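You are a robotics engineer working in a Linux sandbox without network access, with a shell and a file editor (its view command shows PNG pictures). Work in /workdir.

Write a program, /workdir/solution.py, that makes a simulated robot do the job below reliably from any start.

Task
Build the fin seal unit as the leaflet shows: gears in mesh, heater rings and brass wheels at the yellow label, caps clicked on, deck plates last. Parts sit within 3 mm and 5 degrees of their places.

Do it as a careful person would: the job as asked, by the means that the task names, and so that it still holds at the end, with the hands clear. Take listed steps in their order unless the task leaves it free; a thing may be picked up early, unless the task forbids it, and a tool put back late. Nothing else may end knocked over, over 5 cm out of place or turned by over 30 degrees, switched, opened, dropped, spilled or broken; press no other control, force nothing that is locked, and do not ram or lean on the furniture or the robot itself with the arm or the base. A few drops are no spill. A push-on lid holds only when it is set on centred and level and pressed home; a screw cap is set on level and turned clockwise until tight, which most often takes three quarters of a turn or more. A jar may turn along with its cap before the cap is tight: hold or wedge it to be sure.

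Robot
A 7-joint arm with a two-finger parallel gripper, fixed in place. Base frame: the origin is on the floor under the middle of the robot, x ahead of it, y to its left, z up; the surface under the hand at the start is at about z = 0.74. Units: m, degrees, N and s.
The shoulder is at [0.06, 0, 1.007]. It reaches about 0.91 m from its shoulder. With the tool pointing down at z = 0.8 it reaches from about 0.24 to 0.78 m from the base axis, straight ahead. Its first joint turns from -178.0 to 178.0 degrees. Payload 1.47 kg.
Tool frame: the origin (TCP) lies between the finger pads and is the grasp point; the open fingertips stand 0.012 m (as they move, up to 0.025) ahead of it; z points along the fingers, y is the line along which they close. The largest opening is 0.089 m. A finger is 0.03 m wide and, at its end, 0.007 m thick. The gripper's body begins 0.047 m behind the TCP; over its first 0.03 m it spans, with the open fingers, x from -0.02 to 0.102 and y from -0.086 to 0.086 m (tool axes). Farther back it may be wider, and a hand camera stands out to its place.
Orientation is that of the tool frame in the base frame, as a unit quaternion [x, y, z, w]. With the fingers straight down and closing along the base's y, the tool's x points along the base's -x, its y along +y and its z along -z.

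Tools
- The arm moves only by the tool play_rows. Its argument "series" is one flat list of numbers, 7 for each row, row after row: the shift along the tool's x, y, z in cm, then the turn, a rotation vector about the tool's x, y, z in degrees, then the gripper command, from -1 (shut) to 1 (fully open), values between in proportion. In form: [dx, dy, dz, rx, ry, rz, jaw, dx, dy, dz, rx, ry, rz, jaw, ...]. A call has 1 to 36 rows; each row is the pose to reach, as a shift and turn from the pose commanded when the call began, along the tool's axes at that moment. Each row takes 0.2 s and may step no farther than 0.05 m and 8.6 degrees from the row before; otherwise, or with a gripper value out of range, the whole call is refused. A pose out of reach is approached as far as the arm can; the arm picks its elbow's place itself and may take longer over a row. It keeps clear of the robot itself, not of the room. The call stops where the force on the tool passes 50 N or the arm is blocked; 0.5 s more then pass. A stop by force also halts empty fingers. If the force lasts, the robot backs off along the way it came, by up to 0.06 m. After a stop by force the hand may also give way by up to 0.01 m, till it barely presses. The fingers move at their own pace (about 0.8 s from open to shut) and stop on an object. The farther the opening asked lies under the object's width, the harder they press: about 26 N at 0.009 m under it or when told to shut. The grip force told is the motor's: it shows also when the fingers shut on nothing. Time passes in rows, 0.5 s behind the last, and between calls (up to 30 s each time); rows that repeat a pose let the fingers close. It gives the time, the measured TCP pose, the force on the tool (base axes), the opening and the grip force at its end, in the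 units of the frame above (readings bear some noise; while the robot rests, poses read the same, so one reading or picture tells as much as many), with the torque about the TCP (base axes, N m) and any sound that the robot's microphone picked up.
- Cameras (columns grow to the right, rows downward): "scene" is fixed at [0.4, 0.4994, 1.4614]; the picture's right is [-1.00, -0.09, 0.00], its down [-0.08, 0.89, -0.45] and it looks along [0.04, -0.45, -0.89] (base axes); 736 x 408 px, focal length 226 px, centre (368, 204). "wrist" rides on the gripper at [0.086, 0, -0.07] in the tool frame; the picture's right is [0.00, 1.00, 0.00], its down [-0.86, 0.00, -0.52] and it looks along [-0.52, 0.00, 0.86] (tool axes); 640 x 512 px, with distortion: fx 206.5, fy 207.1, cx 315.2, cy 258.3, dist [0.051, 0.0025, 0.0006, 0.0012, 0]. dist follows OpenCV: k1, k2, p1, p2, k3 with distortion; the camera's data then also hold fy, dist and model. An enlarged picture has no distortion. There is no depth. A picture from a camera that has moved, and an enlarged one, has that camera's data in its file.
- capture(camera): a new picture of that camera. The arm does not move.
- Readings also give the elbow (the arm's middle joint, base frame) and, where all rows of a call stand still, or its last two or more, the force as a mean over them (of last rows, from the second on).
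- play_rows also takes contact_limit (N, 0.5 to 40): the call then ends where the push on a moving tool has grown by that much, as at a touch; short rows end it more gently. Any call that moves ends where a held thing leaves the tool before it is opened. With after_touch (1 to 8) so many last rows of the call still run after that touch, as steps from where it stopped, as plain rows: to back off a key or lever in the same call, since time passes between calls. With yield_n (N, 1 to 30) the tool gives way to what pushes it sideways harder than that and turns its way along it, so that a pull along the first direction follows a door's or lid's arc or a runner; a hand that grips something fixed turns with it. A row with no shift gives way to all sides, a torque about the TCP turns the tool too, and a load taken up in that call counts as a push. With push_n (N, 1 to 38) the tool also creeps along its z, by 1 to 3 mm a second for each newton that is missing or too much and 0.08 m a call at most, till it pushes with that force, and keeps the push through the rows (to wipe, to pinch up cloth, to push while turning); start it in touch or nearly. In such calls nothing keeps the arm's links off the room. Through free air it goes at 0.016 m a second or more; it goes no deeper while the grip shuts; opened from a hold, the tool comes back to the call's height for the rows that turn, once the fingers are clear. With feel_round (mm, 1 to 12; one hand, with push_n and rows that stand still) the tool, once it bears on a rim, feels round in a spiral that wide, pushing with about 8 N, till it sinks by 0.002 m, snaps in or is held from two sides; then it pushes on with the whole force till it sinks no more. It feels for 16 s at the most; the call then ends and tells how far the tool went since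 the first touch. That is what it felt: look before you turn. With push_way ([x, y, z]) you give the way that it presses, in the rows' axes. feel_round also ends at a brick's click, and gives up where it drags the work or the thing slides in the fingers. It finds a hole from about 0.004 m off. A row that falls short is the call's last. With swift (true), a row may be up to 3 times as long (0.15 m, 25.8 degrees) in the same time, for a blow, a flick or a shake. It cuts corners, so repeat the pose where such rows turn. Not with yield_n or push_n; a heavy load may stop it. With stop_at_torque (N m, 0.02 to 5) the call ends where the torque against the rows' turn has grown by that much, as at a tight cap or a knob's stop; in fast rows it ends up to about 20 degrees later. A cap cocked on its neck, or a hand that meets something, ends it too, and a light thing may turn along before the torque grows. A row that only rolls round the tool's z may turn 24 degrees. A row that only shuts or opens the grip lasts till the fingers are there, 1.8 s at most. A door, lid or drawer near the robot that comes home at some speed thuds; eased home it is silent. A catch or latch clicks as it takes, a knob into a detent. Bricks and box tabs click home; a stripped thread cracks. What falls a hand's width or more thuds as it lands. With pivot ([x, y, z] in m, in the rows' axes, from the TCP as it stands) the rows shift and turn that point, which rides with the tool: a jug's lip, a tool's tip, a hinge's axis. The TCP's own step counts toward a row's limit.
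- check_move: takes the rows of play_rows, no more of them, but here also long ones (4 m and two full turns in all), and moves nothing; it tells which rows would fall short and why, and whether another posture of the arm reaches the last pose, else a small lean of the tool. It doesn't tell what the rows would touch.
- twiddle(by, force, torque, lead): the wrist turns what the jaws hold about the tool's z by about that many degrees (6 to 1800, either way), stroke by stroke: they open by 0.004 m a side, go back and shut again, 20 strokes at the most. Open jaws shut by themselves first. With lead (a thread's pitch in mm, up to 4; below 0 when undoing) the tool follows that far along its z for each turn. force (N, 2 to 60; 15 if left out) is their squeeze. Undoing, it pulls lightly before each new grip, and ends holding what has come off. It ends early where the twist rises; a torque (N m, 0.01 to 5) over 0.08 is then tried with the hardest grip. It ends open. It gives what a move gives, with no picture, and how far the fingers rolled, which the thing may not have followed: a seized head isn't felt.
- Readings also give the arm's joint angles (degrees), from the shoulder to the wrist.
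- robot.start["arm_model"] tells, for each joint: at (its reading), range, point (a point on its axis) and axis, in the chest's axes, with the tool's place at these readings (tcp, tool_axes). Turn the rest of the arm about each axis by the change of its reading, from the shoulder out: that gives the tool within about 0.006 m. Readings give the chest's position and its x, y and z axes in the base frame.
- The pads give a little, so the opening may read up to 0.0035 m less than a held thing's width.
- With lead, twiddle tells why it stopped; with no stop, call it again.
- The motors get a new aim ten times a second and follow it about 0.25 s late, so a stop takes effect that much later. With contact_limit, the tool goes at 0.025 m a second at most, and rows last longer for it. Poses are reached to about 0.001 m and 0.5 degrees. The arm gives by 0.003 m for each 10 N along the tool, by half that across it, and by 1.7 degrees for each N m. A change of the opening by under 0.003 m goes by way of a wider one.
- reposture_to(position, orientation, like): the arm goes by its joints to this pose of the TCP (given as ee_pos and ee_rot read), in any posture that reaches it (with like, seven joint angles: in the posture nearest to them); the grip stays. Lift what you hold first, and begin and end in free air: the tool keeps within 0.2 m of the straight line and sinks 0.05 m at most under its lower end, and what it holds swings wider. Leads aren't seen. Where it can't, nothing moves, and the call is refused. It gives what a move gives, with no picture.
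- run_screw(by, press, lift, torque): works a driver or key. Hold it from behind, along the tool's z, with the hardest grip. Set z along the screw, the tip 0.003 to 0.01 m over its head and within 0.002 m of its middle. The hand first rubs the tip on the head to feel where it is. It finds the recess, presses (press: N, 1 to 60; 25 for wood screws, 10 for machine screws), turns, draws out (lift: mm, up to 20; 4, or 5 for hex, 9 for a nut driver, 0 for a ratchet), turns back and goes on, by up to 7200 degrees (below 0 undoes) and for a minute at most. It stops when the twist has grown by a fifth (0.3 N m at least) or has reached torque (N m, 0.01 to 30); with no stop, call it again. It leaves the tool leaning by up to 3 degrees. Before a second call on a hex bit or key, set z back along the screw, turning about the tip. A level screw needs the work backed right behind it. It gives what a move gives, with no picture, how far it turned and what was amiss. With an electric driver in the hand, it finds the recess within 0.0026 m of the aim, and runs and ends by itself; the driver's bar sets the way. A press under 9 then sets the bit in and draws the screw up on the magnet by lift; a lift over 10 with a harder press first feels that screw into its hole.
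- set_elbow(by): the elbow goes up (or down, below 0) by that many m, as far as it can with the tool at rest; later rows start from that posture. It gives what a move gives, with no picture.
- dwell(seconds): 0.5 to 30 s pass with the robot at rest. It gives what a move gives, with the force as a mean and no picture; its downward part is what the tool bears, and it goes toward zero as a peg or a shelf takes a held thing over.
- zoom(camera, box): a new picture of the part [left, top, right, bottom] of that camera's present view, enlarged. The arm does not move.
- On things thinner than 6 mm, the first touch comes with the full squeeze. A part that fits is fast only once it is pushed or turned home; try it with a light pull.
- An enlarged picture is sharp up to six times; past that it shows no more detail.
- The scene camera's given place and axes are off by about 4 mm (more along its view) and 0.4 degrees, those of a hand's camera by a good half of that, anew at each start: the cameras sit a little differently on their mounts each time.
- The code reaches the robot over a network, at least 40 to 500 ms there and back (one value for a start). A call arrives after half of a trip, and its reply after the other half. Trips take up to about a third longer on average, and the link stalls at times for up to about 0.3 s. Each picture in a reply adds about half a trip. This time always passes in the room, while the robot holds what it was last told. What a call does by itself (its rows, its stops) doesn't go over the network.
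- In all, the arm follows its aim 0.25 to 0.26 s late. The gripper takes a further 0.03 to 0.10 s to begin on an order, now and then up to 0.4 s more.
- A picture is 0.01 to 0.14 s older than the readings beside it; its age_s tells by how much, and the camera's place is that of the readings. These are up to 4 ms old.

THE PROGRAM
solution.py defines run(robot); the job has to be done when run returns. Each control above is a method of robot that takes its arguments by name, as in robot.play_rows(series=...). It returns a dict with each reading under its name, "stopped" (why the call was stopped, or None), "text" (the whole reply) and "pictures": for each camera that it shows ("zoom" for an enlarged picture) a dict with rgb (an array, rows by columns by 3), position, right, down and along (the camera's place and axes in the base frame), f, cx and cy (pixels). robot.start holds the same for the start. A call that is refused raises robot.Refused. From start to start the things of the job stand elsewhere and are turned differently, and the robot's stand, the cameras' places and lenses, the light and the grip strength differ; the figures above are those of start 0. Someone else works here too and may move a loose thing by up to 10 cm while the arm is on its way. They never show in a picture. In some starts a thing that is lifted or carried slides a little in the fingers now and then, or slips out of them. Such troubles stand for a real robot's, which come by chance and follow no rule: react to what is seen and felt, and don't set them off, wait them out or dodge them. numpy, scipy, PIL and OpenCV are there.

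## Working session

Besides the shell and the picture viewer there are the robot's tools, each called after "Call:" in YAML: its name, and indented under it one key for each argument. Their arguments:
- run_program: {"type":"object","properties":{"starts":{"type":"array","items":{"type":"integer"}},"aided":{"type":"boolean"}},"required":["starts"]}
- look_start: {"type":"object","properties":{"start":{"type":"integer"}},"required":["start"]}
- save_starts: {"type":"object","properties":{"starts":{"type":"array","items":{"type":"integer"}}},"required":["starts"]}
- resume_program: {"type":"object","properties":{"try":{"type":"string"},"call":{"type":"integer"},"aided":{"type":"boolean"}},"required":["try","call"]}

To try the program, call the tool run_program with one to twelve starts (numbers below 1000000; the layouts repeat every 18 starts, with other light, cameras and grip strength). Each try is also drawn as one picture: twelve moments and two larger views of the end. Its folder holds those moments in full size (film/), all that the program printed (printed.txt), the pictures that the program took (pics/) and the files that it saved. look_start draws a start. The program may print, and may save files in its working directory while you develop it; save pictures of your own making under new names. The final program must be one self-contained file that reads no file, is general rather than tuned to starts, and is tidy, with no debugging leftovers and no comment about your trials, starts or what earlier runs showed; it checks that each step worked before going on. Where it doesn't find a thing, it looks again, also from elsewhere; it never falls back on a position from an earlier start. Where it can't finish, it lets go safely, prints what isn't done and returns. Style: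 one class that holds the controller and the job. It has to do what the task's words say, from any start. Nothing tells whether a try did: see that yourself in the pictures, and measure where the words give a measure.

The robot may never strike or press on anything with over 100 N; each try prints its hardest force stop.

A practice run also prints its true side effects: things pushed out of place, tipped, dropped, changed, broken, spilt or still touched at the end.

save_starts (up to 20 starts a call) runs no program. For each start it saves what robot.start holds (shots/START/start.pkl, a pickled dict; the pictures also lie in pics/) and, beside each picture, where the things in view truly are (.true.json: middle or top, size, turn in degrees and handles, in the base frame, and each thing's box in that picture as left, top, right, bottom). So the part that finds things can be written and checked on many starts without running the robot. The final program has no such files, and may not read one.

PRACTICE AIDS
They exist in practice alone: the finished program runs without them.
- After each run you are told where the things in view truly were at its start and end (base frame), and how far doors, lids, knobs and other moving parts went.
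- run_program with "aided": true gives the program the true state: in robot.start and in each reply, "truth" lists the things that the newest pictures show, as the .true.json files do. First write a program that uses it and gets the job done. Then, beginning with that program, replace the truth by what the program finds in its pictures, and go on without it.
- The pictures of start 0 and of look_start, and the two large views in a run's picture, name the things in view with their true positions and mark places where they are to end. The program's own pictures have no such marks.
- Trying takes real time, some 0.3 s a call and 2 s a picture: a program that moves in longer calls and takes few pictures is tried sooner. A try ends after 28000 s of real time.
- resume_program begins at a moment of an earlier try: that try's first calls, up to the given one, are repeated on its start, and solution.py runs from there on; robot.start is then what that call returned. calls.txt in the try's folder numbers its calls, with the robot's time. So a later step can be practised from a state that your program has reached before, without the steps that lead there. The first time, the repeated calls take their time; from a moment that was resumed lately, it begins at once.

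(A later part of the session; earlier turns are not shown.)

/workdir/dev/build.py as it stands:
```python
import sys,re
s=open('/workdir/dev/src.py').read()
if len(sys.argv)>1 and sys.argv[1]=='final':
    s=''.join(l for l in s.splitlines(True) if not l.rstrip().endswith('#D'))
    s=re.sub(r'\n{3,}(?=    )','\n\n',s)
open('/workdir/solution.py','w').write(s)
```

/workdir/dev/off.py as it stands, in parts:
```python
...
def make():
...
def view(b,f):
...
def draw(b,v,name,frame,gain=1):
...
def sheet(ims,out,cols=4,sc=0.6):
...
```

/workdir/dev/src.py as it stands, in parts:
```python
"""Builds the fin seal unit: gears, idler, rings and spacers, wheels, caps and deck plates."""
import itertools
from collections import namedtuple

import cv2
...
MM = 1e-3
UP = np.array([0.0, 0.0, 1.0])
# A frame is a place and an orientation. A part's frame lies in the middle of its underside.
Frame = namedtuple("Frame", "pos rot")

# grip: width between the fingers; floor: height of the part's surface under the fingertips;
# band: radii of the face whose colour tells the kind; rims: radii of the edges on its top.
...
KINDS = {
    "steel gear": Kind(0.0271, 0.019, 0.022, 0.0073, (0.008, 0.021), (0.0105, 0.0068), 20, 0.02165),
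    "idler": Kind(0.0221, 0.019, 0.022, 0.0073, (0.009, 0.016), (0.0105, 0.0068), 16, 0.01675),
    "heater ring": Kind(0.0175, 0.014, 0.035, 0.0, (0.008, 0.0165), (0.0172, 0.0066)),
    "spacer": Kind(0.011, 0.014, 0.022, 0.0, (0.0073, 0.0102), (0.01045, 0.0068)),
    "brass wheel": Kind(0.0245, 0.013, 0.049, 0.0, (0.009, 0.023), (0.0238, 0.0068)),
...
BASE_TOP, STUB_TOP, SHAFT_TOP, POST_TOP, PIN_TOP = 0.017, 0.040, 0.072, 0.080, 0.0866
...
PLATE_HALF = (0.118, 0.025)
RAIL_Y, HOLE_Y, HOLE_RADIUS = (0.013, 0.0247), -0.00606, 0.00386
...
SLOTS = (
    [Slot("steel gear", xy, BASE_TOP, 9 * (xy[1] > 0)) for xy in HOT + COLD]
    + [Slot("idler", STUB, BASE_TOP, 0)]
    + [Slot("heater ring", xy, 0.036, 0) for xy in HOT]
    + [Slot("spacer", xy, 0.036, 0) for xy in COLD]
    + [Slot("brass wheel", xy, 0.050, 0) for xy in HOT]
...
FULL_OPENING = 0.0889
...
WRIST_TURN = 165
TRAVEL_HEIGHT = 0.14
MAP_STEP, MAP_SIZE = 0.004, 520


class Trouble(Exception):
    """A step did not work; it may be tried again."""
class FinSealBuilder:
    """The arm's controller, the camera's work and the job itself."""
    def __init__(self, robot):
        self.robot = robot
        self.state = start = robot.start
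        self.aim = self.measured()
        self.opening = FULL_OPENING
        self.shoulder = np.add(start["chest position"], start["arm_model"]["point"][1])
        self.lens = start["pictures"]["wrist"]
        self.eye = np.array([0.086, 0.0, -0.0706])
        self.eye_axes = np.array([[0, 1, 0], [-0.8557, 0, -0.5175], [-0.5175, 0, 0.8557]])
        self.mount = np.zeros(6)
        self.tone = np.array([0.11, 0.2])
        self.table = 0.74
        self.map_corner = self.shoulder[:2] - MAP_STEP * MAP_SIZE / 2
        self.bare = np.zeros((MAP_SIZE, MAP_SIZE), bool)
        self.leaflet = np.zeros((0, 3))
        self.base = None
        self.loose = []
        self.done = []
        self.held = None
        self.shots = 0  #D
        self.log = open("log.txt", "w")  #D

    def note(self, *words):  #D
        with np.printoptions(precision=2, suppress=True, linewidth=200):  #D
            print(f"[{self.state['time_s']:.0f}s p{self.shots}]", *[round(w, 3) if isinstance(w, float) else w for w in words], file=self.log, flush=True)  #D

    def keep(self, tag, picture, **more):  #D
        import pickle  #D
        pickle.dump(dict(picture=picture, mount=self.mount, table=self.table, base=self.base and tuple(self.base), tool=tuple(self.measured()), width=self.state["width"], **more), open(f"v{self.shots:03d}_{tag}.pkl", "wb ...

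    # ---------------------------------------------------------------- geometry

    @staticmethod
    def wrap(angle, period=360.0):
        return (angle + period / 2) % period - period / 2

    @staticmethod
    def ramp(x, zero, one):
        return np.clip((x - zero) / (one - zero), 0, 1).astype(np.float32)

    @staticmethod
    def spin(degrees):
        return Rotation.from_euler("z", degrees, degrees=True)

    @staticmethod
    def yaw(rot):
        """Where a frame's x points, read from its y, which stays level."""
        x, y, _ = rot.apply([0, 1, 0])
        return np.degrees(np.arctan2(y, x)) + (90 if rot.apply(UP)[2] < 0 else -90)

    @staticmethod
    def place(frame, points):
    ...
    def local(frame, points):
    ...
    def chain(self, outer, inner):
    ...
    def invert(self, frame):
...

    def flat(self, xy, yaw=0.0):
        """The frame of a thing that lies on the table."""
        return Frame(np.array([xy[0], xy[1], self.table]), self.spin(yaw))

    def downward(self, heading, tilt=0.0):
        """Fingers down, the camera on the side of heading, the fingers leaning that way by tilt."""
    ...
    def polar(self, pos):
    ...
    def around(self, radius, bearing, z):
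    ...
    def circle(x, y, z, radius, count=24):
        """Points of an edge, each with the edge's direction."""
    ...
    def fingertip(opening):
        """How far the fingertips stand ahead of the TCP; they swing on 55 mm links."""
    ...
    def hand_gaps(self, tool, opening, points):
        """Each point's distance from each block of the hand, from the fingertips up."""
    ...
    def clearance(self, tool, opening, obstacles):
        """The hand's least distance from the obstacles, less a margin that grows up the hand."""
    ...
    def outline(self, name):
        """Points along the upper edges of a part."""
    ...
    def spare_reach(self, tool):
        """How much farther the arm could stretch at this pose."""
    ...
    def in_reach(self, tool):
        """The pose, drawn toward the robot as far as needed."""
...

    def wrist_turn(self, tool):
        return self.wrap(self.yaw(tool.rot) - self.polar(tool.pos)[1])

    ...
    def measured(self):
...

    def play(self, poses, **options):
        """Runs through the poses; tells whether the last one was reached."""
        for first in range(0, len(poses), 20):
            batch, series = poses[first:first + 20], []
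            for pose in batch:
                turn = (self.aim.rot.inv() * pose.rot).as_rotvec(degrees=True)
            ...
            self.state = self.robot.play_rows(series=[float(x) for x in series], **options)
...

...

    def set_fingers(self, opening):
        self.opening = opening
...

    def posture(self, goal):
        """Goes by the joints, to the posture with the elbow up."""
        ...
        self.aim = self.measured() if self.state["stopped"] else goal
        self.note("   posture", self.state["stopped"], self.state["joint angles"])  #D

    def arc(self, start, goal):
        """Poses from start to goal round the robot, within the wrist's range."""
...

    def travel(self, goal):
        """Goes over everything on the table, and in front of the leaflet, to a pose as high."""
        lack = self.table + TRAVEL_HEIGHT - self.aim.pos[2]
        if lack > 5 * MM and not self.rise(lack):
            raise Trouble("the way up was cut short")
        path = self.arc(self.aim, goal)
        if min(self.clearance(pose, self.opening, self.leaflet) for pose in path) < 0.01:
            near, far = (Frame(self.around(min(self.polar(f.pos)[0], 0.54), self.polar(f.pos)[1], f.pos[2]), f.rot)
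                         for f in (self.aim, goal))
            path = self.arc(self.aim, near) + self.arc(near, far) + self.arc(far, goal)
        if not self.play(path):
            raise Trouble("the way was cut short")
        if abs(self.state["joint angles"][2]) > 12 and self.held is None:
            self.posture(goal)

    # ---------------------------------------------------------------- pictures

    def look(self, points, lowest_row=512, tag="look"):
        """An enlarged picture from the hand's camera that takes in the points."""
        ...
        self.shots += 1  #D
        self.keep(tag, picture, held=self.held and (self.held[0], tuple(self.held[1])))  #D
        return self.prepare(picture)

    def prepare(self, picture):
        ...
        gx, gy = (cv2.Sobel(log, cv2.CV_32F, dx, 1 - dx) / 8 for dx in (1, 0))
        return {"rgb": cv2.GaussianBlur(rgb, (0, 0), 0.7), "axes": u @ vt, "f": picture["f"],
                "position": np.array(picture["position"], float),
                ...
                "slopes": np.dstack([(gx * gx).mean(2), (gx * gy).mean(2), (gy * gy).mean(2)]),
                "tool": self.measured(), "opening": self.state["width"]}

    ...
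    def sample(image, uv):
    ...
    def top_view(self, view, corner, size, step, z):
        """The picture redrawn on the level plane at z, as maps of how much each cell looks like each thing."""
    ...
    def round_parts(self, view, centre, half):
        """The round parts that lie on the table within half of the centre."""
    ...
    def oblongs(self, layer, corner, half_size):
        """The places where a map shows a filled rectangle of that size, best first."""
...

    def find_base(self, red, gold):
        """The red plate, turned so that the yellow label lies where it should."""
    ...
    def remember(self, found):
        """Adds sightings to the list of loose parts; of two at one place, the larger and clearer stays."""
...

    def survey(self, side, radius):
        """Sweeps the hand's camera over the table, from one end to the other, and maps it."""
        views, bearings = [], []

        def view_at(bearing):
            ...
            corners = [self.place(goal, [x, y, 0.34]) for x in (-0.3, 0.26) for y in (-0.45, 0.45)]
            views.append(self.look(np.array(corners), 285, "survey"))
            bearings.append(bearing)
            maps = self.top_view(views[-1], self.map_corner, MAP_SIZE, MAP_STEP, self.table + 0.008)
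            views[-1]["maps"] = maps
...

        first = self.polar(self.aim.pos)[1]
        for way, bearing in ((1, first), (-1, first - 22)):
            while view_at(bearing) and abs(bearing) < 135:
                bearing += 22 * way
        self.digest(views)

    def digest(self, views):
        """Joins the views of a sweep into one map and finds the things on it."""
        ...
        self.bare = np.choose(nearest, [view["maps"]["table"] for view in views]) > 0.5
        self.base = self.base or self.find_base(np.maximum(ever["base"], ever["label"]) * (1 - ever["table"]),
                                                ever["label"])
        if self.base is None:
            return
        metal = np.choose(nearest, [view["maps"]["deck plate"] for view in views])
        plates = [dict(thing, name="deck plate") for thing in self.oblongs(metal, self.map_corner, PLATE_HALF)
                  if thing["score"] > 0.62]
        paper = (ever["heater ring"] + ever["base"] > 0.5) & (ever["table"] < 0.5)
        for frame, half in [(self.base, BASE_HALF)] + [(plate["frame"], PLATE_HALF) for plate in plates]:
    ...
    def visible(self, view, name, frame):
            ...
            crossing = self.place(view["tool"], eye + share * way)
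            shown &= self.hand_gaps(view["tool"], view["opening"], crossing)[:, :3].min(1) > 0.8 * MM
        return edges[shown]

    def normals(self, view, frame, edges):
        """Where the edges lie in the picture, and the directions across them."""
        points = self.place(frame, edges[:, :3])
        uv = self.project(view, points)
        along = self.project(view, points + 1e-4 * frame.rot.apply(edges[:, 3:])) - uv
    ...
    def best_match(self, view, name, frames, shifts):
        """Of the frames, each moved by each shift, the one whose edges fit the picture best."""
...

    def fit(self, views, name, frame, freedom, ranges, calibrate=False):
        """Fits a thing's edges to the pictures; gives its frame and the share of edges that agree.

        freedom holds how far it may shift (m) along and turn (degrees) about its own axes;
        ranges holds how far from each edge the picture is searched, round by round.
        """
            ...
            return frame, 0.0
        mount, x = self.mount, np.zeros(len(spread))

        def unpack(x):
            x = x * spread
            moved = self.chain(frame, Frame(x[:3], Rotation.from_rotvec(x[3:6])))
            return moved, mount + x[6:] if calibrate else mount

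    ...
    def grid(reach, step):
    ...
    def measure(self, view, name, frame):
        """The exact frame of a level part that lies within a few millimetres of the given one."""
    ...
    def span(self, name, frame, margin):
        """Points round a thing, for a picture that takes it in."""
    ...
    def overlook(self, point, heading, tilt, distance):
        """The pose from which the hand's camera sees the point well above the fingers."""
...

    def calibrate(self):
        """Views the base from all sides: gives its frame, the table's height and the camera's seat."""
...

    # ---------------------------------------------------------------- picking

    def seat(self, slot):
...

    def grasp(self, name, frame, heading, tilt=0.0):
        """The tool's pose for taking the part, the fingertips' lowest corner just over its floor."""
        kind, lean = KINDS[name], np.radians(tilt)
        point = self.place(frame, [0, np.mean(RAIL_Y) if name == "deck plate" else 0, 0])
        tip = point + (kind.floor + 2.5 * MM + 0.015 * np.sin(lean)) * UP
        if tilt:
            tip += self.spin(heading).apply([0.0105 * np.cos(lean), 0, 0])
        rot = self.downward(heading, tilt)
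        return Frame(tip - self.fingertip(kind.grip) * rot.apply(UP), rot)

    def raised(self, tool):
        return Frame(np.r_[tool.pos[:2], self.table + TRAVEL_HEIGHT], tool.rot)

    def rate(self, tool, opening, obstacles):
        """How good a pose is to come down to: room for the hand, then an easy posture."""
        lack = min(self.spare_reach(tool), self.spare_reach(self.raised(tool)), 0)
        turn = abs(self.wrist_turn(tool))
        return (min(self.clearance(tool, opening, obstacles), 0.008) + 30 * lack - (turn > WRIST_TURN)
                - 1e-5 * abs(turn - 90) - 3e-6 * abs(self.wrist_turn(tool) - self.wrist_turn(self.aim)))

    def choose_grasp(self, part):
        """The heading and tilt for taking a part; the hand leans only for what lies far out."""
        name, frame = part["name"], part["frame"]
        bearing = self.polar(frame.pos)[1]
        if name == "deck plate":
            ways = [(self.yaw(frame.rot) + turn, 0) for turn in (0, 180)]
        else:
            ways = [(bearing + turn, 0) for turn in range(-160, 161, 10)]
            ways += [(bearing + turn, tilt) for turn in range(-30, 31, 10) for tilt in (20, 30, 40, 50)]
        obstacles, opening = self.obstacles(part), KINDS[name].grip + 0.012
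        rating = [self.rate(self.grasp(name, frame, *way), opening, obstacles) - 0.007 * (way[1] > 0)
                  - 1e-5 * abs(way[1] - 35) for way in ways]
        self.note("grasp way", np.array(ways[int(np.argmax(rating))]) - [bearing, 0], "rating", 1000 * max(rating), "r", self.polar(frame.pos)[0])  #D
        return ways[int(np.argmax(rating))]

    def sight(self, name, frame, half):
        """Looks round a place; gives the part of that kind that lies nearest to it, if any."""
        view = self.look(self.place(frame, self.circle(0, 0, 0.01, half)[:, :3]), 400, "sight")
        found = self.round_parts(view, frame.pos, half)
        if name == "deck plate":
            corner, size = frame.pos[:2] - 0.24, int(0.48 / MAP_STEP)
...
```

```bash
cd /workdir; cp dev/src.py dev/src_v1.py; python3 - <<'EOF'
s=open('dev/src.py').read()
def rep(a,b,cnt=1):
    global s
    assert s.count(a)>=1,(a,s.count(a))
    assert cnt!=1 or s.count(a)==1,(a,s.count(a))
    s=s.replace(a,b)
def between(a,b,new):
    global s
    i=s.index(a); j=s.index(b,i); s=s[:i]+new+s[j:]

rep('''    def flat(self, xy, yaw=0.0):''','''    @staticmethod
    def turned(frame, pivot, degrees):
        """The frame, turned about the pivot by a rotation vector."""
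        turn = Rotation.from_rotvec(degrees, degrees=True)
        return Frame(pivot + turn.apply(frame.pos - pivot), turn * frame.rot)

    @staticmethod
    def lifted(frame, by):
        return Frame(frame.pos + by * UP, frame.rot)

    def flat(self, xy, yaw=0.0):''')

rep('''    def wrist_turn(self, tool):''','''    def leaned(self, tool, pivot):
        """The pose, leaning outward about the pivot by the few degrees that bring it within reach."""
        axis = self.spin(self.polar(tool.pos)[1]).apply([0, -1, 0])
        for _ in range(10):
            if self.spare_reach(tool) < -4 * MM:
                tool = self.turned(tool, pivot, 0.5 * axis)
        return tool

    def wrist_turn(self, tool):''')

between('    def play(self, poses','    def set_fingers','''    def play(self, waypoints, step=0.03, **options):
        """Goes straight from pose to pose; tells whether the last one was reached."""
        poses = []
        for a, b in zip([self.aim] + waypoints, waypoints):
            shift, turn = b.pos - a.pos, (b.rot * a.rot.inv()).as_rotvec(degrees=True)
            count = 1 + int(max(np.linalg.norm(shift) / step, np.linalg.norm(turn) / 8))
            poses += [Frame(a.pos + s * shift, Rotation.from_rotvec(s * turn, degrees=True) * a.rot)
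                      for s in np.arange(1, count + 1) / count]
        for first in range(0, len(poses), 20):
            batch, series = poses[first:first + 20], []
            for pose in batch:
                turn = (self.aim.rot.inv() * pose.rot).as_rotvec(degrees=True)
                series += [*100 * self.local(self.aim, pose.pos), *turn, 2 * self.opening / FULL_OPENING - 1]
            self.state = self.robot.play_rows(series=[float(x) for x in series], **options)
            now, way = self.measured(), batch[-1].pos - self.aim.pos
            if not self.state["stopped"]:
                self.aim = batch[-1]
            elif "contact_limit" in options and way.any():
                self.aim = Frame(self.aim.pos + way * ((now.pos - self.aim.pos) @ way) / (way @ way), self.aim.rot)
            else:
                self.aim = now
            if self.state["stopped"] or self.state.get("heard"):  #D
                self.note("   stopped:", str(self.state["stopped"])[:150], "heard", self.state.get("heard"), "F", self.state["wrist_force"], now.pos * 1000, self.state["joint angles"])  #D
            self.check_grip()
            if self.state["stopped"]:
                return False
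        return True

    def check_grip(self):
        """Notices a part that has slipped out of the fingers."""
        if self.held and self.state["width"] < KINDS[self.held.name].grip - 5 * MM:
            name, self.held, self.focus = self.held.name, None, self.measured().pos
            self.note(self.state["text"])  #D
            raise Trouble(f"the {name} slipped out of the fingers")

    def rise(self, by, **options):
        return self.play([self.lifted(self.aim, by)], **options)

    def rise_clear(self):
        """Goes straight up to the height from which the hand passes over everything."""
        lack = self.table + TRAVEL_HEIGHT - self.aim.pos[2]
        if lack > 5 * MM and not self.play([self.lifted(self.aim, min(lack, 0.03)),
                                            self.in_reach(self.lifted(self.aim, lack))]):
            raise Trouble("the way up was cut short")

    def settle(self, goal, within=0.6 * MM, lever=0.06):
        """Brings the measured pose, and not only the commanded one, to the goal."""
        for _ in range(4):
            now = self.measured()
            shift, turn = goal.pos - now.pos, goal.rot * now.rot.inv()
            if max(np.linalg.norm(shift * [1, 1, 0.5]), lever * turn.magnitude()) < within:
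                break
            if not self.play([Frame(self.aim.pos + shift, turn * self.aim.rot)], contact_limit=8):
                raise Trouble("the hand met something")

''')

rep('''        self.note("   posture", self.state["stopped"], self.state["joint angles"])  #D
''','''        self.note("   posture", self.state["stopped"], self.state["joint angles"])  #D
        self.check_grip()
''')

between('    def travel(self, goal)','    # ---------------------------------------------------------------- pictures','''    def travel(self, goal):
        """Goes over everything on the table, and in front of the leaflet, to a pose as high."""
        self.rise_clear()
        path = self.arc(self.aim, goal)
        if min(self.clearance(pose, self.opening, self.leaflet) for pose in path) < 0.01:
            near, far = (Frame(self.around(min(self.polar(f.pos)[0], 0.54), self.polar(f.pos)[1], f.pos[2]), f.rot)
                         for f in (self.aim, goal))
            path = self.arc(self.aim, near) + self.arc(near, far) + self.arc(far, goal)
        if not self.play(path, 0.048):
            raise Trouble("the way was cut short")
        now = self.measured()
        drift = Rotation.from_rotvec(0.3 * (now.rot * goal.rot.inv()).as_rotvec())
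        self.aim = Frame(goal.pos + 0.3 * (now.pos - goal.pos), drift * goal.rot)

''')

rep('''        self.keep(tag, picture, held=self.held and (self.held[0], tuple(self.held[1])))  #D''',
    '''        self.keep(sys._getframe(1).f_code.co_name, picture, held=self.held and (self.held[0], tuple(self.held[1])), done=[SLOTS.index(slot) for slot in self.done])  #D''')
rep('lowest_row=512, tag="look"','lowest_row=400')
rep('import itertools\n','import itertools\nimport sys  #D\n')
rep(', 285, "survey")',', 230 if self.held else 285)')

rep('''    def fit(self, views, name, frame, freedom, ranges, calibrate=False):''','''    def fit(self, views, name, frame, freedom, ranges, axes=None, calibrate=False):''')
rep('''about its own axes;
''','''about the axes (its own, if none);
''')
rep('''        mount, x = self.mount, np.zeros(len(spread))
''','''        mount, x, axes = self.mount, np.zeros(len(spread)), frame.rot if axes is None else axes
''')
rep('''            moved = self.chain(frame, Frame(x[:3], Rotation.from_rotvec(x[3:6])))
''','''            moved = Frame(frame.pos + axes.apply(x[:3]), Rotation.from_rotvec(axes.apply(x[3:6])) * frame.rot)
''')
rep('''            shown &= self.hand_gaps(view["tool"], view["opening"], crossing)[:, :3].min(1) > 0.8 * MM
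''','''            shown &= self.hand_gaps(view["tool"], view["opening"], crossing)[:, :3].min(1) > 0.8 * MM
        for plate in view["plates"] if name == "base" else []:
            eye, far = self.local(plate, view["position"]), self.local(plate, points)
            for z in (0, KINDS["deck plate"].height):
                crossing = eye + (far - eye) * (z - eye[2]) / (far[:, 2:] - eye[2])
                shown &= (np.abs(crossing[:, :2]) > np.add(PLATE_HALF, MM)).any(1)
''')
rep('''        return {"rgb": cv2.GaussianBlur''','''        plates = [self.seat(slot) for slot in self.done if slot.name == "deck plate"]
        if self.held and self.held.name == "deck plate":
            plates.append(self.chain(self.measured(), self.held.frame))
        return {"rgb": cv2.GaussianBlur''')
rep('''"opening": self.state["width"]}''','''"opening": self.state["width"], "plates": plates}''')
rep('''# grip: width between''','''Held = namedtuple("Held", "name frame")

# grip: width between''')
s=s.replace('''Frame = namedtuple("Frame", "pos rot")

Held''','''Frame = namedtuple("Frame", "pos rot")
Held''')
open('dev/src.py','w').write(s)
EOF
sed -i 's/b.held=d.get(.held.) and (d\[.held.\]\[0\],Frame(\*d\[.held.\]\[1\]))/b.held=d.get("held") and Held(d["held"][0],Frame(*d["held"][1])); b.done=[SLOTS[i] for i in d.get("done",[])]/' dev/off.py; grep -n held dev/off.py
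cat > dev/e5.py <<'EOF'
from off import *
b=make(); ims=[]
def locate(b,v,name,frame):
    tool=v['tool']; kind=KINDS[name]
    shifts=tool.rot.apply(b.grid(8*MM,0.5*MM)[:,[0,2,1]])
    side=tool.rot.apply([0,1,0])
    frame=b.best_match(v,name,[b.turned(frame,frame.pos+frame.rot.apply(UP)*kind.height,t*side) for t in np.arange(-15,15.1,2.5)],shifts)
    if kind.teeth:
        frame=b.best_match(v,name,[Frame(frame.pos,frame.rot*b.spin(t)) for t in np.arange(-4,5)*40/kind.teeth],tool.rot.apply(b.grid(MM,0.5*MM)[:,[0,2,1]]))
    return b.fit([v],name,frame,(2*MM,0.5*MM,2*MM,0.3,2,3.0 if kind.teeth else 0.3),(MM,0.7*MM,0.5*MM),tool.rot)
for f in sorted(glob.glob(f'runs/{sys.argv[1]}/v*_{sys.argv[2]}.pkl')):
    v=view(b,f); name,hold=b.held; fr=b.chain(b.measured(),hold); t=time.time()
    g,share=locate(b,v,name,fr); h=b.chain(b.invert(b.measured()),g)
    print(f[-14:],name[:6],round(share,2),np.round((h.pos-hold.pos)*1000,1),np.round((h.rot*hold.rot.inv()).as_rotvec(degrees=True),1),round(time.time()-t,1))
    ims.append((draw(b,v,name,g,1.3),os.path.basename(f)))
sheet(ims,'pics/a.png',5,0.55)
EOF
python3 dev/e5.py 010_start1 grip; python3 dev/e5.py 010_start1 hold
```

```text
12:    b.held=d.get("held") and Held(d["held"][0],Frame(*d["held"][1])); b.done=[SLOTS[i] for i in d.get("done",[])]
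/v015_grip.pkl steel  0.88 [ 0.4  0.3 -0.4] [ 0.  -0.1 -0. ] 0.9
/v021_grip.pkl steel  0.79 [-0.2 -0.2 -0.6] [ 0.  -0.2 -1.9] 0.5
/v027_grip.pkl steel  0.75 [ 0.3 -0.4 -0.3] [-0.  -0.3  0.1] 0.5
/v033_grip.pkl steel  0.82 [ 0.3 -0.2 -0.3] [ 0.1 -0.3  0.8] 0.6
/v039_grip.pkl idler 0.75 [ 0.2 -0.1  0. ] [-0.1 -0.1 -0.4] 0.5
/v045_grip.pkl heater 0.58 [-1.  -0.1 -0.2] [-0.1 -2.9 -0. ] 0.3
/v051_grip.pkl heater 0.62 [ 0.5  0.2 -0.5] [ 0.1  0.9 -0. ] 0.3
/v057_grip.pkl spacer 0.9 [ 0.4  0.1 -1. ] [0. 0. 0.] 0.3
/v063_grip.pkl spacer 0.95 [ 1.1  0.6 -0.6] [ 0.1  0.2 -0. ] 0.3
/v069_grip.pkl brass  0.91 [ 0.7  0.1 -0.3] [-0.   0.1 -0. ] 0.4
/v075_grip.pkl brass  0.96 [-0.9 -0.  -0.7] [-0.   0.1  0. ] 0.4
/v081_grip.pkl green  0.94 [ 0.8  0.  -1.1] [0.  0.1 0. ] 0.6
/v087_grip.pkl green  0.93 [ 0.7  0.5 -1.1] [-0.1  0.3  0. ] 0.7
/v093_grip.pkl cap 1.0 [ 4.5  0.  -3.6] [ 0.  -0.4  0. ] 0.2
/v096_grip.pkl cap 0.83 [-0.3  0.3  0.2] [ 0.   2.4 -0. ] 0.2
/v102_grip.pkl cap 0.83 [-0.3  0.4  0.3] [ 0.   2.1 -0. ] 0.2
/v108_grip.pkl cap 0.85 [-0.5  0.3  0.5] [ 0.   1.8 -0. ] 0.1
/v114_grip.pkl cap 0.86 [-0.   0.2  0.2] [-0.   2.4  0. ] 0.2
/v121_grip.pkl deck p 0.9 [0.2 0.4 0.6] [ 0.1  0.1 -0.4] 0.4
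/v128_grip.pkl deck p 0.91 [0.5 0.2 0.3] [ 0.3 -0.  -0. ] 0.4
/v017_hold.pkl steel  0.8 [ 0.3  0.3 -0.3] [ 0.1 -0.1  0. ] 0.4
/v023_hold.pkl steel  0.86 [-0.7 -0.1 -0.5] [ 0.1 -0.3 -2. ] 0.4
/v029_hold.pkl steel  0.83 [ 0.2 -0.1 -0.4] [ 0.1 -0.1 -0.2] 0.4
/v035_hold.pkl steel  0.56 [ 2.7 -0.2 -2.1] [0.2 2.  6.4] 0.4
/v041_hold.pkl idler 0.65 [-2.   0.   1.6] [ 0.2 -1.3 -5.6] 0.4
/v047_hold.pkl heater 0.7 [ 0.   0.2 -0.2] [-0.   0.7  0. ] 0.3
/v053_hold.pkl heater 0.62 [-0.   0.2 -0.5] [ 0.1  0.9 -0. ] 0.4
/v059_hold.pkl spacer 0.92 [ 0.8  0.4 -1.2] [-0.   0.3  0. ] 0.4
/v065_hold.pkl spacer 0.9 [ 1.4  0.3 -0.8] [ 0.1  0.2 -0. ] 0.4
/v071_hold.pkl brass  0.91 [ 0.8  0.5 -1. ] [-0.1 -0.  -0. ] 0.4
/v077_hold.pkl brass  0.84 [-1.2 -0.  -0.6] [ 0. -0. -0.] 0.5
/v083_hold.pkl green  0.98 [ 0.6  0.  -0.7] [0. 0. 0.] 0.7
/v089_hold.pkl green  0.97 [ 0.   0.4 -1.3] [-0.   0.2  0. ] 0.7
/v098_hold.pkl cap 0.81 [-0.1  0.3  0.4] [-0.   1.7  0. ] 0.3
/v104_hold.pkl cap 0.82 [-0.2  0.2  0.8] [ 0.   0.9 -0. ] 0.3
/v110_hold.pkl cap 0.77 [-1.3 -0.   0.5] [-0.1  2.1  0. ] 0.3
/v116_hold.pkl cap 0.8 [-0.4  0.1  0.6] [ 0.1  2.3 -0. ] 0.3
/v123_hold.pkl deck p 0.88 [ 0.4  0.4 -1.1] [ 0.3 -0.4 -0.4] 0.7
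/v130_hold.pkl deck p 0.91 [ 0.3 -0.2  0.5] [0.2 0.1 0. ] 0.7
```

```bash
cd /workdir; cat > dev/e6.py <<'EOF'
from off import *
b=make(); ims=[]
for k in sys.argv[2].split(','):
    f=glob.glob(f'runs/{sys.argv[1]}/v{int(k):03d}_*.pkl')[0]
    v=view(b,f); name,hold=b.held; fr=b.chain(b.measured(),hold)
    ims.append((draw(b,v,name,fr,1.6),os.path.basename(f)))
sheet(ims,'pics/a.png',3,0.8)
EOF
python3 dev/e6.py 010_start1 33,35,39,41,93,98
```

```text
(no output)
```

View /workdir/pics/a.png

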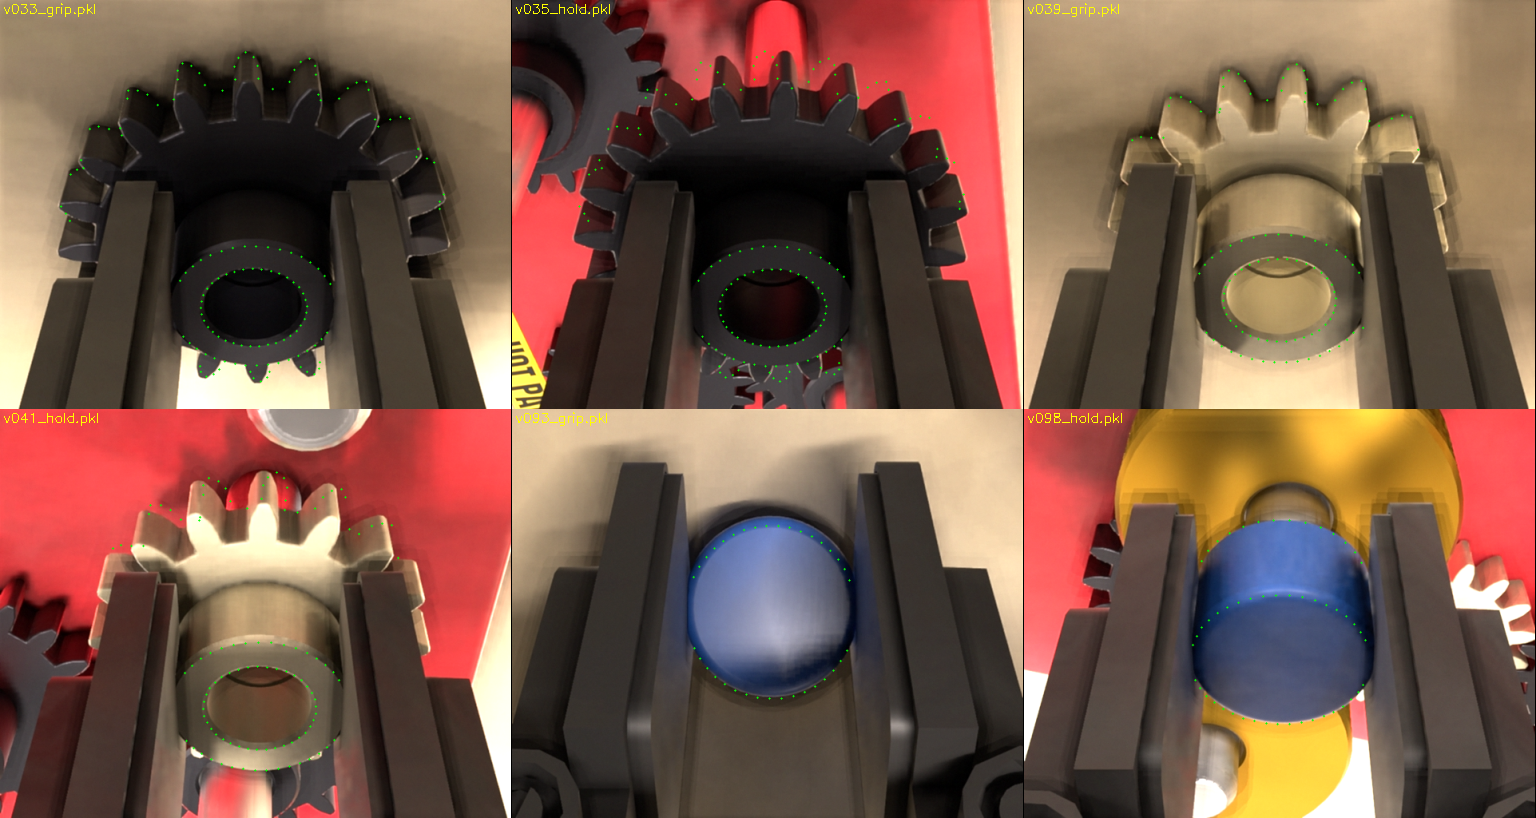

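```bash
cd /workdir; python3 - <<'EOF'
s=open('dev/src.py').read()
def rep(a,b,cnt=1):
    global s
    assert s.count(a)>=1,(a,s.count(a))
    assert cnt!=1 or s.count(a)==1,(a,s.count(a))
    s=s.replace(a,b)
def between(a,b,new):
    global s
    i=s.index(a); j=s.index(b,i) if b else len(s); s=s[:i]+new+s[j:]

rep('''        self.held = None
        self.shots''','''        self.held = None
        self.focus = self.aim.pos
        self.failures = []
        self.sweeps = itertools.cycle(SWEEPS)
        self.shots''')
rep('''MAP_STEP, MAP_SIZE = 0.004, 520
''','''MAP_STEP, MAP_SIZE = 0.004, 520
SWEEPS = ((1, 0.57), (-1, 0.6), (1, 0.46), (-1, 0.5))
ATTEMPTS = 8
''')
rep('''    def survey(self, side, radius):
        """Sweeps the hand's camera over the table, from one end to the other, and maps it."""
        views, bearings = [], []
''','''    def survey(self):
        """Sweeps the hand's camera over the table, each time along another way, and maps it."""
        views, (side, radius) = [], next(self.sweeps)
''')
rep('''            bearings.append(bearing)
''','')
rep('''        first = self.polar(self.aim.pos)[1]
''','''        self.rise_clear()
        first = self.polar(self.aim.pos)[1]
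        if self.aim.pos[2] < self.table + 0.2:
            self.travel(Frame(self.around(radius, first, self.table + 0.3), self.downward(first + 90 * side)))
''')

between('    def calibrate(self)','    # ---------------------------------------------------------------- picking','''    def measure_base(self):
        """Views the base from all sides. The first time, that also gives the table and the camera's seat."""
        views, bearing, first = [], self.polar(self.base.pos)[1], not self.mount.any()
        for turn, tilt in ((140, 0), (70, 28), (0, 0), (-70, 28), (-140, 0)):
            self.travel(self.overlook(self.base.pos + 0.04 * UP, bearing + turn, tilt, 0.27))
            views.append(self.look(self.span("base", self.base, 0.015), 230 if self.held else 290))
        turned = [Frame(self.base.pos, self.spin(t) * self.base.rot) for t in np.arange(-3, 3.1, 0.5)]
        frame = self.best_match(views[2], "base", turned, self.grid(12 * MM, MM))
        for ranges in ((6, 6, 4), (3, 2, 1.5, 1, 1)):
            frame, share = self.fit(views, "base", frame, (0.01, 0.01, 0.01 * first, 0, 0, 3),
                                    np.multiply(ranges, MM), calibrate=first)
        self.note("calibrated", share, frame.pos * 1000, self.yaw(frame.rot), np.degrees(self.mount[:3]), self.mount[3:] * 1000)  #D
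        if share > 0.5:
            self.base, self.table = frame, frame.pos[2]
        elif first:
            self.mount = np.zeros(6)
        return share > 0.5

    def locate_base(self):
        """Measures the base where it is thought to be; if it is not there, searches for it."""
        if self.base is not None and self.measure_base():
            return
        for _ in SWEEPS:
            self.survey(with_base=True)
            if self.base is not None and self.measure_base():
                return
        raise Trouble("the base was not found")

    def look_round(self, point):
        """Maps the parts near the point anew, from higher up and from two sides."""
        bearing = self.polar(point)[1]
        for turn in (90, -90):
            self.travel(self.overlook(np.r_[point[:2], self.table], bearing + turn, 0, 0.36))
            self.remember(self.sight(self.flat(point), 0.24, 300))

''')
rep('def survey(self):','def survey(self, with_base=False):')
rep('self.digest(views)','self.digest(views, with_base)')
rep('def digest(self, views):','def digest(self, views, with_base):')
rep('''        self.base = self.base or self.find_base(np.maximum(ever["base"], ever["label"]) * (1 - ever["table"]),
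                                                ever["label"])
''','''        if with_base:
            red = np.maximum(ever["base"], ever["label"]) * (1 - ever["table"])
            self.base = self.find_base(red, ever["label"]) or self.base
''')

between('    def grasp(self, name',None,'''    def grasp(self, name, frame, heading, tilt=0.0):
        """The tool's pose for taking the part, the fingertips' lowest corner just over its floor."""
        kind, lean = KINDS[name], np.radians(tilt)
        point = self.place(frame, [0, np.mean(RAIL_Y) if name == "deck plate" else 0, 0])
        tip = point + (kind.floor + 3.2 * MM + 0.015 * np.sin(lean)) * UP
        if tilt:
            tip += self.spin(heading).apply([0.0105 * np.cos(lean), 0, 0])
        rot = self.downward(heading, tilt)
        return Frame(tip - self.fingertip(kind.grip) * rot.apply(UP), rot)

    def raised(self, tool):
        return self.in_reach(Frame(np.r_[tool.pos[:2], self.table + TRAVEL_HEIGHT], tool.rot))

    def rate(self, tool, opening, obstacles):
        """How good a pose is to come down to: room for the hand, then an easy posture."""
        lack = min(self.spare_reach(tool), self.spare_reach(self.lifted(tool, 0.06)), 0)
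        turn = abs(self.wrist_turn(tool))
        return (min(self.clearance(tool, opening, obstacles), 0.008) + 30 * lack - (turn > WRIST_TURN)
                - 1e-5 * abs(turn - 90) - 3e-6 * abs(self.wrist_turn(tool) - self.wrist_turn(self.aim)))

    def failed_at(self, point):
        """The tool's poses in the attempts that failed at this place."""
        return [tool for place, tool in self.failures if np.linalg.norm(place[:2] - point[:2]) < 0.015]

    def choose_grasp(self, part):
        """The heading and tilt for taking a part; the hand leans only for what lies far out."""
        name, frame = part["name"], part["frame"]
        bearing = self.polar(frame.pos)[1]
        if name == "deck plate":
            ways = [(self.yaw(frame.rot) + turn, 0) for turn in (0, 180)]
        else:
            ways = [(bearing + turn, 0) for turn in range(-160, 161, 10)]
            ways += [(bearing + turn, tilt) for turn in range(-30, 31, 10) for tilt in (20, 30, 40, 50)]
        obstacles, opening = self.obstacles(part), KINDS[name].grip + 0.012
        tried = [self.yaw(tool.rot) for tool in self.failed_at(frame.pos)]
        rating = [self.rate(self.grasp(name, frame, heading, tilt), opening, obstacles) - 0.007 * (tilt > 0)
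                  - 1e-5 * abs(tilt - 35) - 0.002 * sum(abs(self.wrap(heading - h)) < 45 for h in tried)
                  for heading, tilt in ways]
        self.note("grasp way", np.array(ways[int(np.argmax(rating))]) - [bearing, 0], "rating", 1000 * max(rating), "r", self.polar(frame.pos)[0])  #D
        return ways[int(np.argmax(rating))]

    def sight(self, frame, half, lowest_row=400):
        """Looks round a place; gives the parts that lie there."""
        view = self.look(self.place(frame, self.circle(0, 0, 0.01, half)[:, :3]), lowest_row)
        found = self.round_parts(view, frame.pos, half)
        if half > PLATE_HALF[0] + 0.02:
            corner, size = frame.pos[:2] - 0.28, int(0.56 / MAP_STEP)
            metal = self.top_view(view, corner, size, MAP_STEP, self.table + 0.01)["deck plate"]
            found += self.plates(metal, corner)
        self.note("sight", [(p["name"][:5], round(p["score"], 2), *np.round(p["frame"].pos[:2] * 1000).astype(int).tolist()) for p in found])  #D
        return found

    def find(self, name):
        """The clearest part of that kind; if none is known, it is looked for."""
        def rank(part):
            return part["score"] - 0.12 * len(self.failed_at(part["frame"].pos))

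        for least in (0.6, 0.4, 0.0):
            best = max((part for part in self.loose if part["name"] == name), key=rank, default=None)
            if best and rank(best) > least:
                return best
            self.survey()
        raise Trouble(f"no {name} was found")

    def approach(self, part):
        """Brings the hand over the part and sees whether it still lies there; gives it as now seen."""
        name, self.focus = part["name"], part["frame"].pos
        self.opening = FULL_OPENING
        self.travel(self.raised(self.grasp(name, part["frame"], *self.choose_grasp(part))))
        found = self.sight(part["frame"], 0.16 if name == "deck plate" else 0.125)
        self.loose = [other for other in self.loose if other is not part]
        self.remember(found)
        same = [other for other in self.loose if other["name"] == name and any(other is f for f in found)]
        if not same:
            raise Trouble(f"the {name} is not where it was seen")
        part = max(same, key=lambda p: p["score"] - 2 * np.linalg.norm(p["frame"].pos - self.focus))
        self.focus = part["frame"].pos
        return part

    def examine(self, part):
        """Measures a loose part in a close picture."""
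        name, frame = part["name"], part["frame"]
        frame, share = self.measure(self.look(self.span(name, frame, 0.011)), name, frame)
        self.note("measured", name, share, frame.pos * 1000, self.yaw(frame.rot), "moved", (frame.pos - part["frame"].pos) * 1000)  #D
        if share < 0.3:
            raise Trouble(f"the {name} is not where it was seen")
        part["frame"] = frame

    def pick(self, part):
        """Takes the part from the table; gives the tilt that this needed."""
        part = self.approach(part)
        name, kind = part["name"], KINDS[part["name"]]
        if name == "deck plate":
            self.examine(part)
        heading, tilt = self.choose_grasp(part)
        tool = self.grasp(name, part["frame"], heading, tilt)
        self.travel(self.raised(tool))
        self.opening = kind.grip + 0.012
        if not self.play([self.lifted(tool, 0.04)], contact_limit=8):
            raise Trouble(f"something stands over the {name}")
        self.examine(part)
        if name == "deck plate":
            heading += self.wrap(self.yaw(part["frame"].rot) - heading, 180)
        tool = self.grasp(name, part["frame"], heading, tilt)
        self.settle(self.lifted(tool, 0.022), 0.8 * MM)
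        if not self.rise(tool.pos[2] - self.measured().pos[2], contact_limit=6):
            raise Trouble(f"the fingers met something beside the {name}")
        self.set_fingers(0.0)
        self.note("gripped", self.state["width"], self.state["grasp_force"], self.state["wrist_force"], self.state["moment"], self.local(self.measured(), tool.pos) * 1000)  #D
        if abs(self.state["width"] - kind.grip + MM) > 3 * MM:
            raise Trouble(f"the {name} is not between the fingers")
        meant = self.chain(self.invert(tool), part["frame"])
        x, _, z = self.local(self.measured(), part["frame"].pos)
        self.held = Held(name, Frame(np.array([x, meant.pos[1], z]), meant.rot))
        self.loose = [other for other in self.loose if other is not part]
        self.look(self.span(name, part["frame"], 0.008))  #D
        return tilt

    def fetch(self, name):
        """Gets a part of that kind upright into the hand; one from far out is first brought nearer."""
        part = self.find(name)
        while self.pick(part):
            part = self.put_down()

    # ---------------------------------------------------------------- putting down

    def free_spot(self):
        """The tool's pose for laying the part in the hand on a bare place, well within reach."""
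        name, hold = self.held
        room = cv2.distanceTransform(self.bare.astype(np.uint8), cv2.DIST_L2, 3) * MAP_STEP
        obstacles, turn = self.obstacles(), self.wrist_turn(self.aim)
        tilt = np.degrees(np.arcsin(self.aim.rot.apply([1, 0, 0])[2]))
        here, best = self.polar(self.aim.pos)[1], (-np.inf, None)
        for radius, bearing in itertools.product(np.arange(0.4, 0.68, 0.02), here + np.arange(-70, 71, 2.5)):
            spot, rot = self.around(radius, bearing, self.table), self.downward(bearing + turn, tilt)
            rim = self.place(Frame(spot, rot * hold.rot), self.outline(name)[::3])[:, :2]
            gap = self.sample(room, (rim - self.map_corner) / MAP_STEP).min()
            if gap > 0.008 and (radius > 0.45 or tilt < 10):
                gap = min(gap, np.linalg.norm(obstacles[::2, None, :2] - rim, axis=2).min())
                tool = Frame(spot - rot.apply(hold.pos), rot)
                rating = (min(gap, 0.04) + min(self.clearance(tool, KINDS[name].grip + 0.012, obstacles), 0.02)
                          - 0.02 * np.linalg.norm(tool.pos[:2] - self.aim.pos[:2]))
                if gap > 0.008 and rating > best[0]:
                    best = rating, tool
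        if best[1] is None:
            raise Trouble("there is no free place on the table")
        return best[1]

    def put_down(self):
        """Lays the part in the hand on a free place; gives it as a loose part."""
        name, hold = self.held
        for _ in range(3):
            tool = self.free_spot()
            self.travel(self.raised(tool))
            self.play([self.lifted(tool, 0.06), self.lifted(tool, -4 * MM)], contact_limit=4)
            frame = self.chain(self.measured(), hold)
            self.note("put down", frame.pos * 1000, self.state["joint angles"])  #D
            if frame.pos[2] < self.table + 0.01 + 0.02 * (name == "deck plate"):
                break
            col, row = ((frame.pos[:2] - self.map_corner) / MAP_STEP).astype(int)
            self.bare[row - 10:row + 11, col - 10:col + 11] = False
        self.let_go()
        part = {"name": name, "frame": self.flat(frame.pos, self.yaw(frame.rot)), "score": 1.0}
        self.loose.append(part)
        return part

    def let_go(self):
        """Opens the fingers just clear of whatever is between them and goes up."""
        self.held = None
        self.set_fingers(min(max(self.state["width"] + 0.009, self.opening), FULL_OPENING))
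        self.rise_clear()

    # ---------------------------------------------------------------- fitting

    def tool_for(self, goal):
        """The tool's pose that brings the part in the hand to the goal."""
        return self.chain(goal, self.invert(self.held.frame))

    def choose_pose(self, slot):
        """Of the turns at which the part fits its place, the one that leaves the hand most room."""
        kind, seat = KINDS[slot.name], self.seat(slot)
        turns = [0] if slot.name == "deck plate" else np.arange(0, 360, 360 / (kind.teeth or 45))
        tools = [self.tool_for(Frame(seat.pos, self.spin(turn) * seat.rot)) for turn in turns]
        obstacles = self.obstacles(slot)
        tool = max(tools, key=lambda tool: self.rate(tool, kind.grip + 0.008, obstacles))
        self.note("place rating", 1000 * self.rate(tool, kind.grip + 0.008, obstacles), self.wrist_turn(tool), self.polar(tool.pos)[0])  #D
        return self.leaned(tool, seat.pos)

    def base_in_place(self):
        """Whether a look past the held part shows the base where it was."""
        view = self.look(self.span("base", self.base, 0.01), 230)
        frame, share = self.fit([view], "base", self.base, (3 * MM, 3 * MM, 0, 0, 0, 2), (2 * MM, MM, MM))
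        self.note("base", share, self.local(self.base, frame.pos) * 1000, self.yaw(frame.rot) - self.yaw(self.base.rot))  #D
        return share > 0.35 and np.linalg.norm(frame.pos - self.base.pos) < 1.2 * MM

    def measure_hold(self):
        """Measures how the part sits in the fingers now: it may have turned, slid or tipped on the way."""
        (name, hold), tool = self.held, self.measured()
        kind, frame = KINDS[name], self.chain(tool, hold)
        view = self.look(self.span(name, frame, 0.01))
        phases = np.arange(-4, 5) * 40 / kind.teeth if kind.teeth else [0]
        slides = self.grid(9 * MM, 0.5 * MM)[:, [0, 2, 1]]
        ranges, turn = (MM, 0.7 * MM, 0.5 * MM), 3.0 if kind.teeth else 0.0

        def spun(frame):
            return [Frame(frame.pos, frame.rot * self.spin(phase)) for phase in phases]

        level = self.best_match(view, name, spun(frame), tool.rot.apply(slides[np.abs(slides[:, 2]) < 1e-6]))
        level, share = self.fit([view], name, level, (2 * MM, 0.5 * MM, 0.05 * MM, 0, 0, turn), ranges, tool.rot)
        tips = [self.turned(level, tool.pos, tool.rot.apply([0, tip, 0])) for tip in np.arange(-20, 21, 2.5)]
        free = self.best_match(view, name, tips, tool.rot.apply(slides))
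        free = self.best_match(view, name, spun(free), tool.rot.apply(self.grid(MM, 0.5 * MM)[:, [0, 2, 1]]))
        free, free_share = self.fit([view], name, free, (2 * MM, 0.5 * MM, 2 * MM, 0, 2, turn), ranges, tool.rot)
        for f, sh in ((level, share), (free, free_share)):  #D
            self.note("hold", sh, (self.local(tool, f.pos) - hold.pos) * 1000, (tool.rot.inv() * f.rot * hold.rot.inv()).as_rotvec(degrees=True), "w", self.state["width"])  #D
        now = self.chain(self.invert(tool), free if free_share > share + 0.15 else level)
        now.pos[1] = hold.pos[1]
        self.held = Held(name, now)
        middle = self.place(now, [0, 0, kind.height])
        if max(share, free_share) < 0.4 or abs(middle[0]) > 8 * MM or now.rot.apply(UP)[2] > -np.cos(np.radians(6)):
            raise Trouble(f"the {name} sits badly in the fingers")

    def lower(self, slot, tool):
        """Lowers the part toward its seat until it bears; gives the height that is left."""
        self.rise(tool.pos[2] - self.measured().pos[2] - 2.5 * MM, contact_limit=6)
        left = self.measured().pos[2] - tool.pos[2]
        self.note("  down", self.local(tool, self.measured().pos) * 1000, self.state["wrist_force"], self.state["moment"])  #D
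        return left

    def wiggle(self, slot, on_top):
        """Presses lightly and works the part about, till the bore or the teeth find their way."""
        teeth, start = KINDS[slot.name].teeth, self.aim
        pivot = self.place(start, self.held.frame.pos)
        swing = 180 / teeth if teeth and not on_top else 0.8
        reach = 2 * MM if on_top else 0.6 * MM
        poses = []
        for angle in np.linspace(0, 4 * np.pi, 19):
            pose = self.turned(start, pivot, swing * np.sin(angle / 2) * UP)
            poses.append(Frame(pose.pos + reach * np.array([np.cos(angle), np.sin(angle), 0]) - 1.5 * MM * UP, pose.rot))
        self.play(poses + [start])

    def click(self, tool):
        """Presses the cap in the fingers home; tells whether it was heard to click."""
        for depth in (6 * MM, 3 * MM):
            self.rise(-depth, contact_limit=24)
            self.note("  press", self.local(tool, self.measured().pos) * 1000, self.state["wrist_force"])  #D
            if self.state.get("heard") == "snap":
                return True
        return False

    def install(self, slot):
        """Carries the part in the hand to its shaft or pins and sets it on its seat."""
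        self.focus = self.seat(slot).pos
        self.travel(self.raised(self.choose_pose(slot)))
        if not self.base_in_place():
            self.locate_base()
            self.travel(self.raised(self.choose_pose(slot)))
        entry = {"idler": STUB_TOP, "deck plate": PIN_TOP}.get(slot.name, SHAFT_TOP) - slot.z
        tool = self.choose_pose(slot)
        for _ in range(3):
            self.play([self.lifted(tool, entry + 0.012)], contact_limit=6)
            self.measure_hold()
            tool = self.nearest_pose(slot, tool)
            self.settle(self.lifted(tool, entry + 4 * MM), lever=0.15 if slot.name == "deck plate" else 0.06)
            self.note("over", self.local(self.measured(), self.lifted(tool, entry + 4 * MM).pos) * 1000, self.state["joint angles"])  #D
            left, home = self.lower(slot, tool), 4 * MM if slot.name == "cap" else 1.8 * MM
            for _ in range(2):
                if left > home:
                    self.wiggle(slot, left > entry - 2 * MM)
                    left = self.lower(slot, tool)
            if left <= home and (slot.name != "cap" or self.click(tool)):
                self.let_go()
                self.done.append(slot)
                self.look(self.span(slot.name, self.seat(slot), 0.03))  #D
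                return
        raise Trouble(f"the {slot.name} does not go home")

    def nearest_pose(self, slot, tool):
        """The pose next to the given one that brings the part, as it is now held, to its seat."""
        seat, kind = self.seat(slot), KINDS[slot.name]
        turn = self.yaw(tool.rot * self.held.frame.rot) - self.yaw(seat.rot)
        turn -= self.wrap(turn, 360 / kind.teeth if kind.teeth else 360 if slot.name == "deck plate" else 1)
        return self.leaned(self.tool_for(Frame(seat.pos, self.spin(turn) * seat.rot)), seat.pos)

    # ---------------------------------------------------------------- the job

    def recover(self):
        """Frees the hand after a step that did not work, and sees how things lie now."""
        self.failures.append((self.focus, self.aim))
        if self.held:
            self.focus = self.put_down()["frame"].pos
        else:
            self.let_go()
            self.opening = FULL_OPENING
            self.look_round(self.focus)

    def fill(self, slot):
        """Fetches and fits one part, trying again where a step does not work."""
        for attempt in range(ATTEMPTS):
            try:
                if attempt:
                    self.recover()
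                self.fetch(slot.name)
                self.install(slot)
                return
            except (Trouble, self.robot.Refused) as trouble:
                print(f"{slot.name}: {trouble}")
                self.note("TROUBLE", trouble)  #D
        raise Trouble(f"the {slot.name} could not be fitted")

    def withdraw(self):
        """Lays down whatever is held and takes the hand up and away from the unit."""
        if self.held:
            self.put_down()
        self.let_go()
        bearing = self.polar(self.aim.pos)[1]
        self.travel(Frame(self.around(0.4, bearing, self.table + 0.28), self.downward(bearing + 90)))

    def build(self):
        try:
            self.locate_base()
            for slot in SLOTS:
                self.note("==", slot)  #D
                self.fill(slot)
        except (Trouble, self.robot.Refused) as trouble:
            print(f"Stopped: {trouble}. Not fitted:", ", ".join(slot.name for slot in SLOTS[len(self.done):]))
        try:
            self.withdraw()
        except (Trouble, self.robot.Refused) as trouble:
            print(f"The hand could not withdraw: {trouble}")


def run(robot):
    FinSealBuilder(robot).build()
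''')
rep('''        plates = [dict(thing, name="deck plate") for thing in self.oblongs(metal, self.map_corner, PLATE_HALF)
                  if thing["score"] > 0.62]
''','''        plates = self.plates(metal, self.map_corner)
''')
rep('''    def find_base(self, red, gold):''','''    def plates(self, metal, corner):
        """The deck plates that lie on the table."""
        return [dict(thing, name="deck plate") for thing in self.oblongs(metal, corner, PLATE_HALF)
                if thing["score"] > 0.62]

    def find_base(self, red, gold):''')
open('dev/src.py','w').write(s)
EOF
grep -n "self.line\|\.held\[" dev/src.py; python3 dev/build.py; python3 -m pyflakes solution.py 2>&1 | head; grep -n "heard" runs/010_start1/log.txt | sed -n '1,3p;58,75p' | cut -c1-220
```

```text
377:        self.keep(sys._getframe(1).f_code.co_name, picture, held=self.held and (self.held[0], tuple(self.held[1])), done=[SLOTS.index(slot) for slot in self.done])  #D
python3.13: No module named pyflakes
228:[510s p98]   down [-0.59 -0.29 -0.7 ] [-7.3, 3.3, 16.5] [0.09, 0.22, -0.05] {'heard': 'snap'}
241:heard: snap
253:[537s p104]   down [-0.63 -0.16 -0.69] [-5.0, 2.5, 10.9] [0.12, 0.11, -0.01] {'heard': 'snap'}
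```

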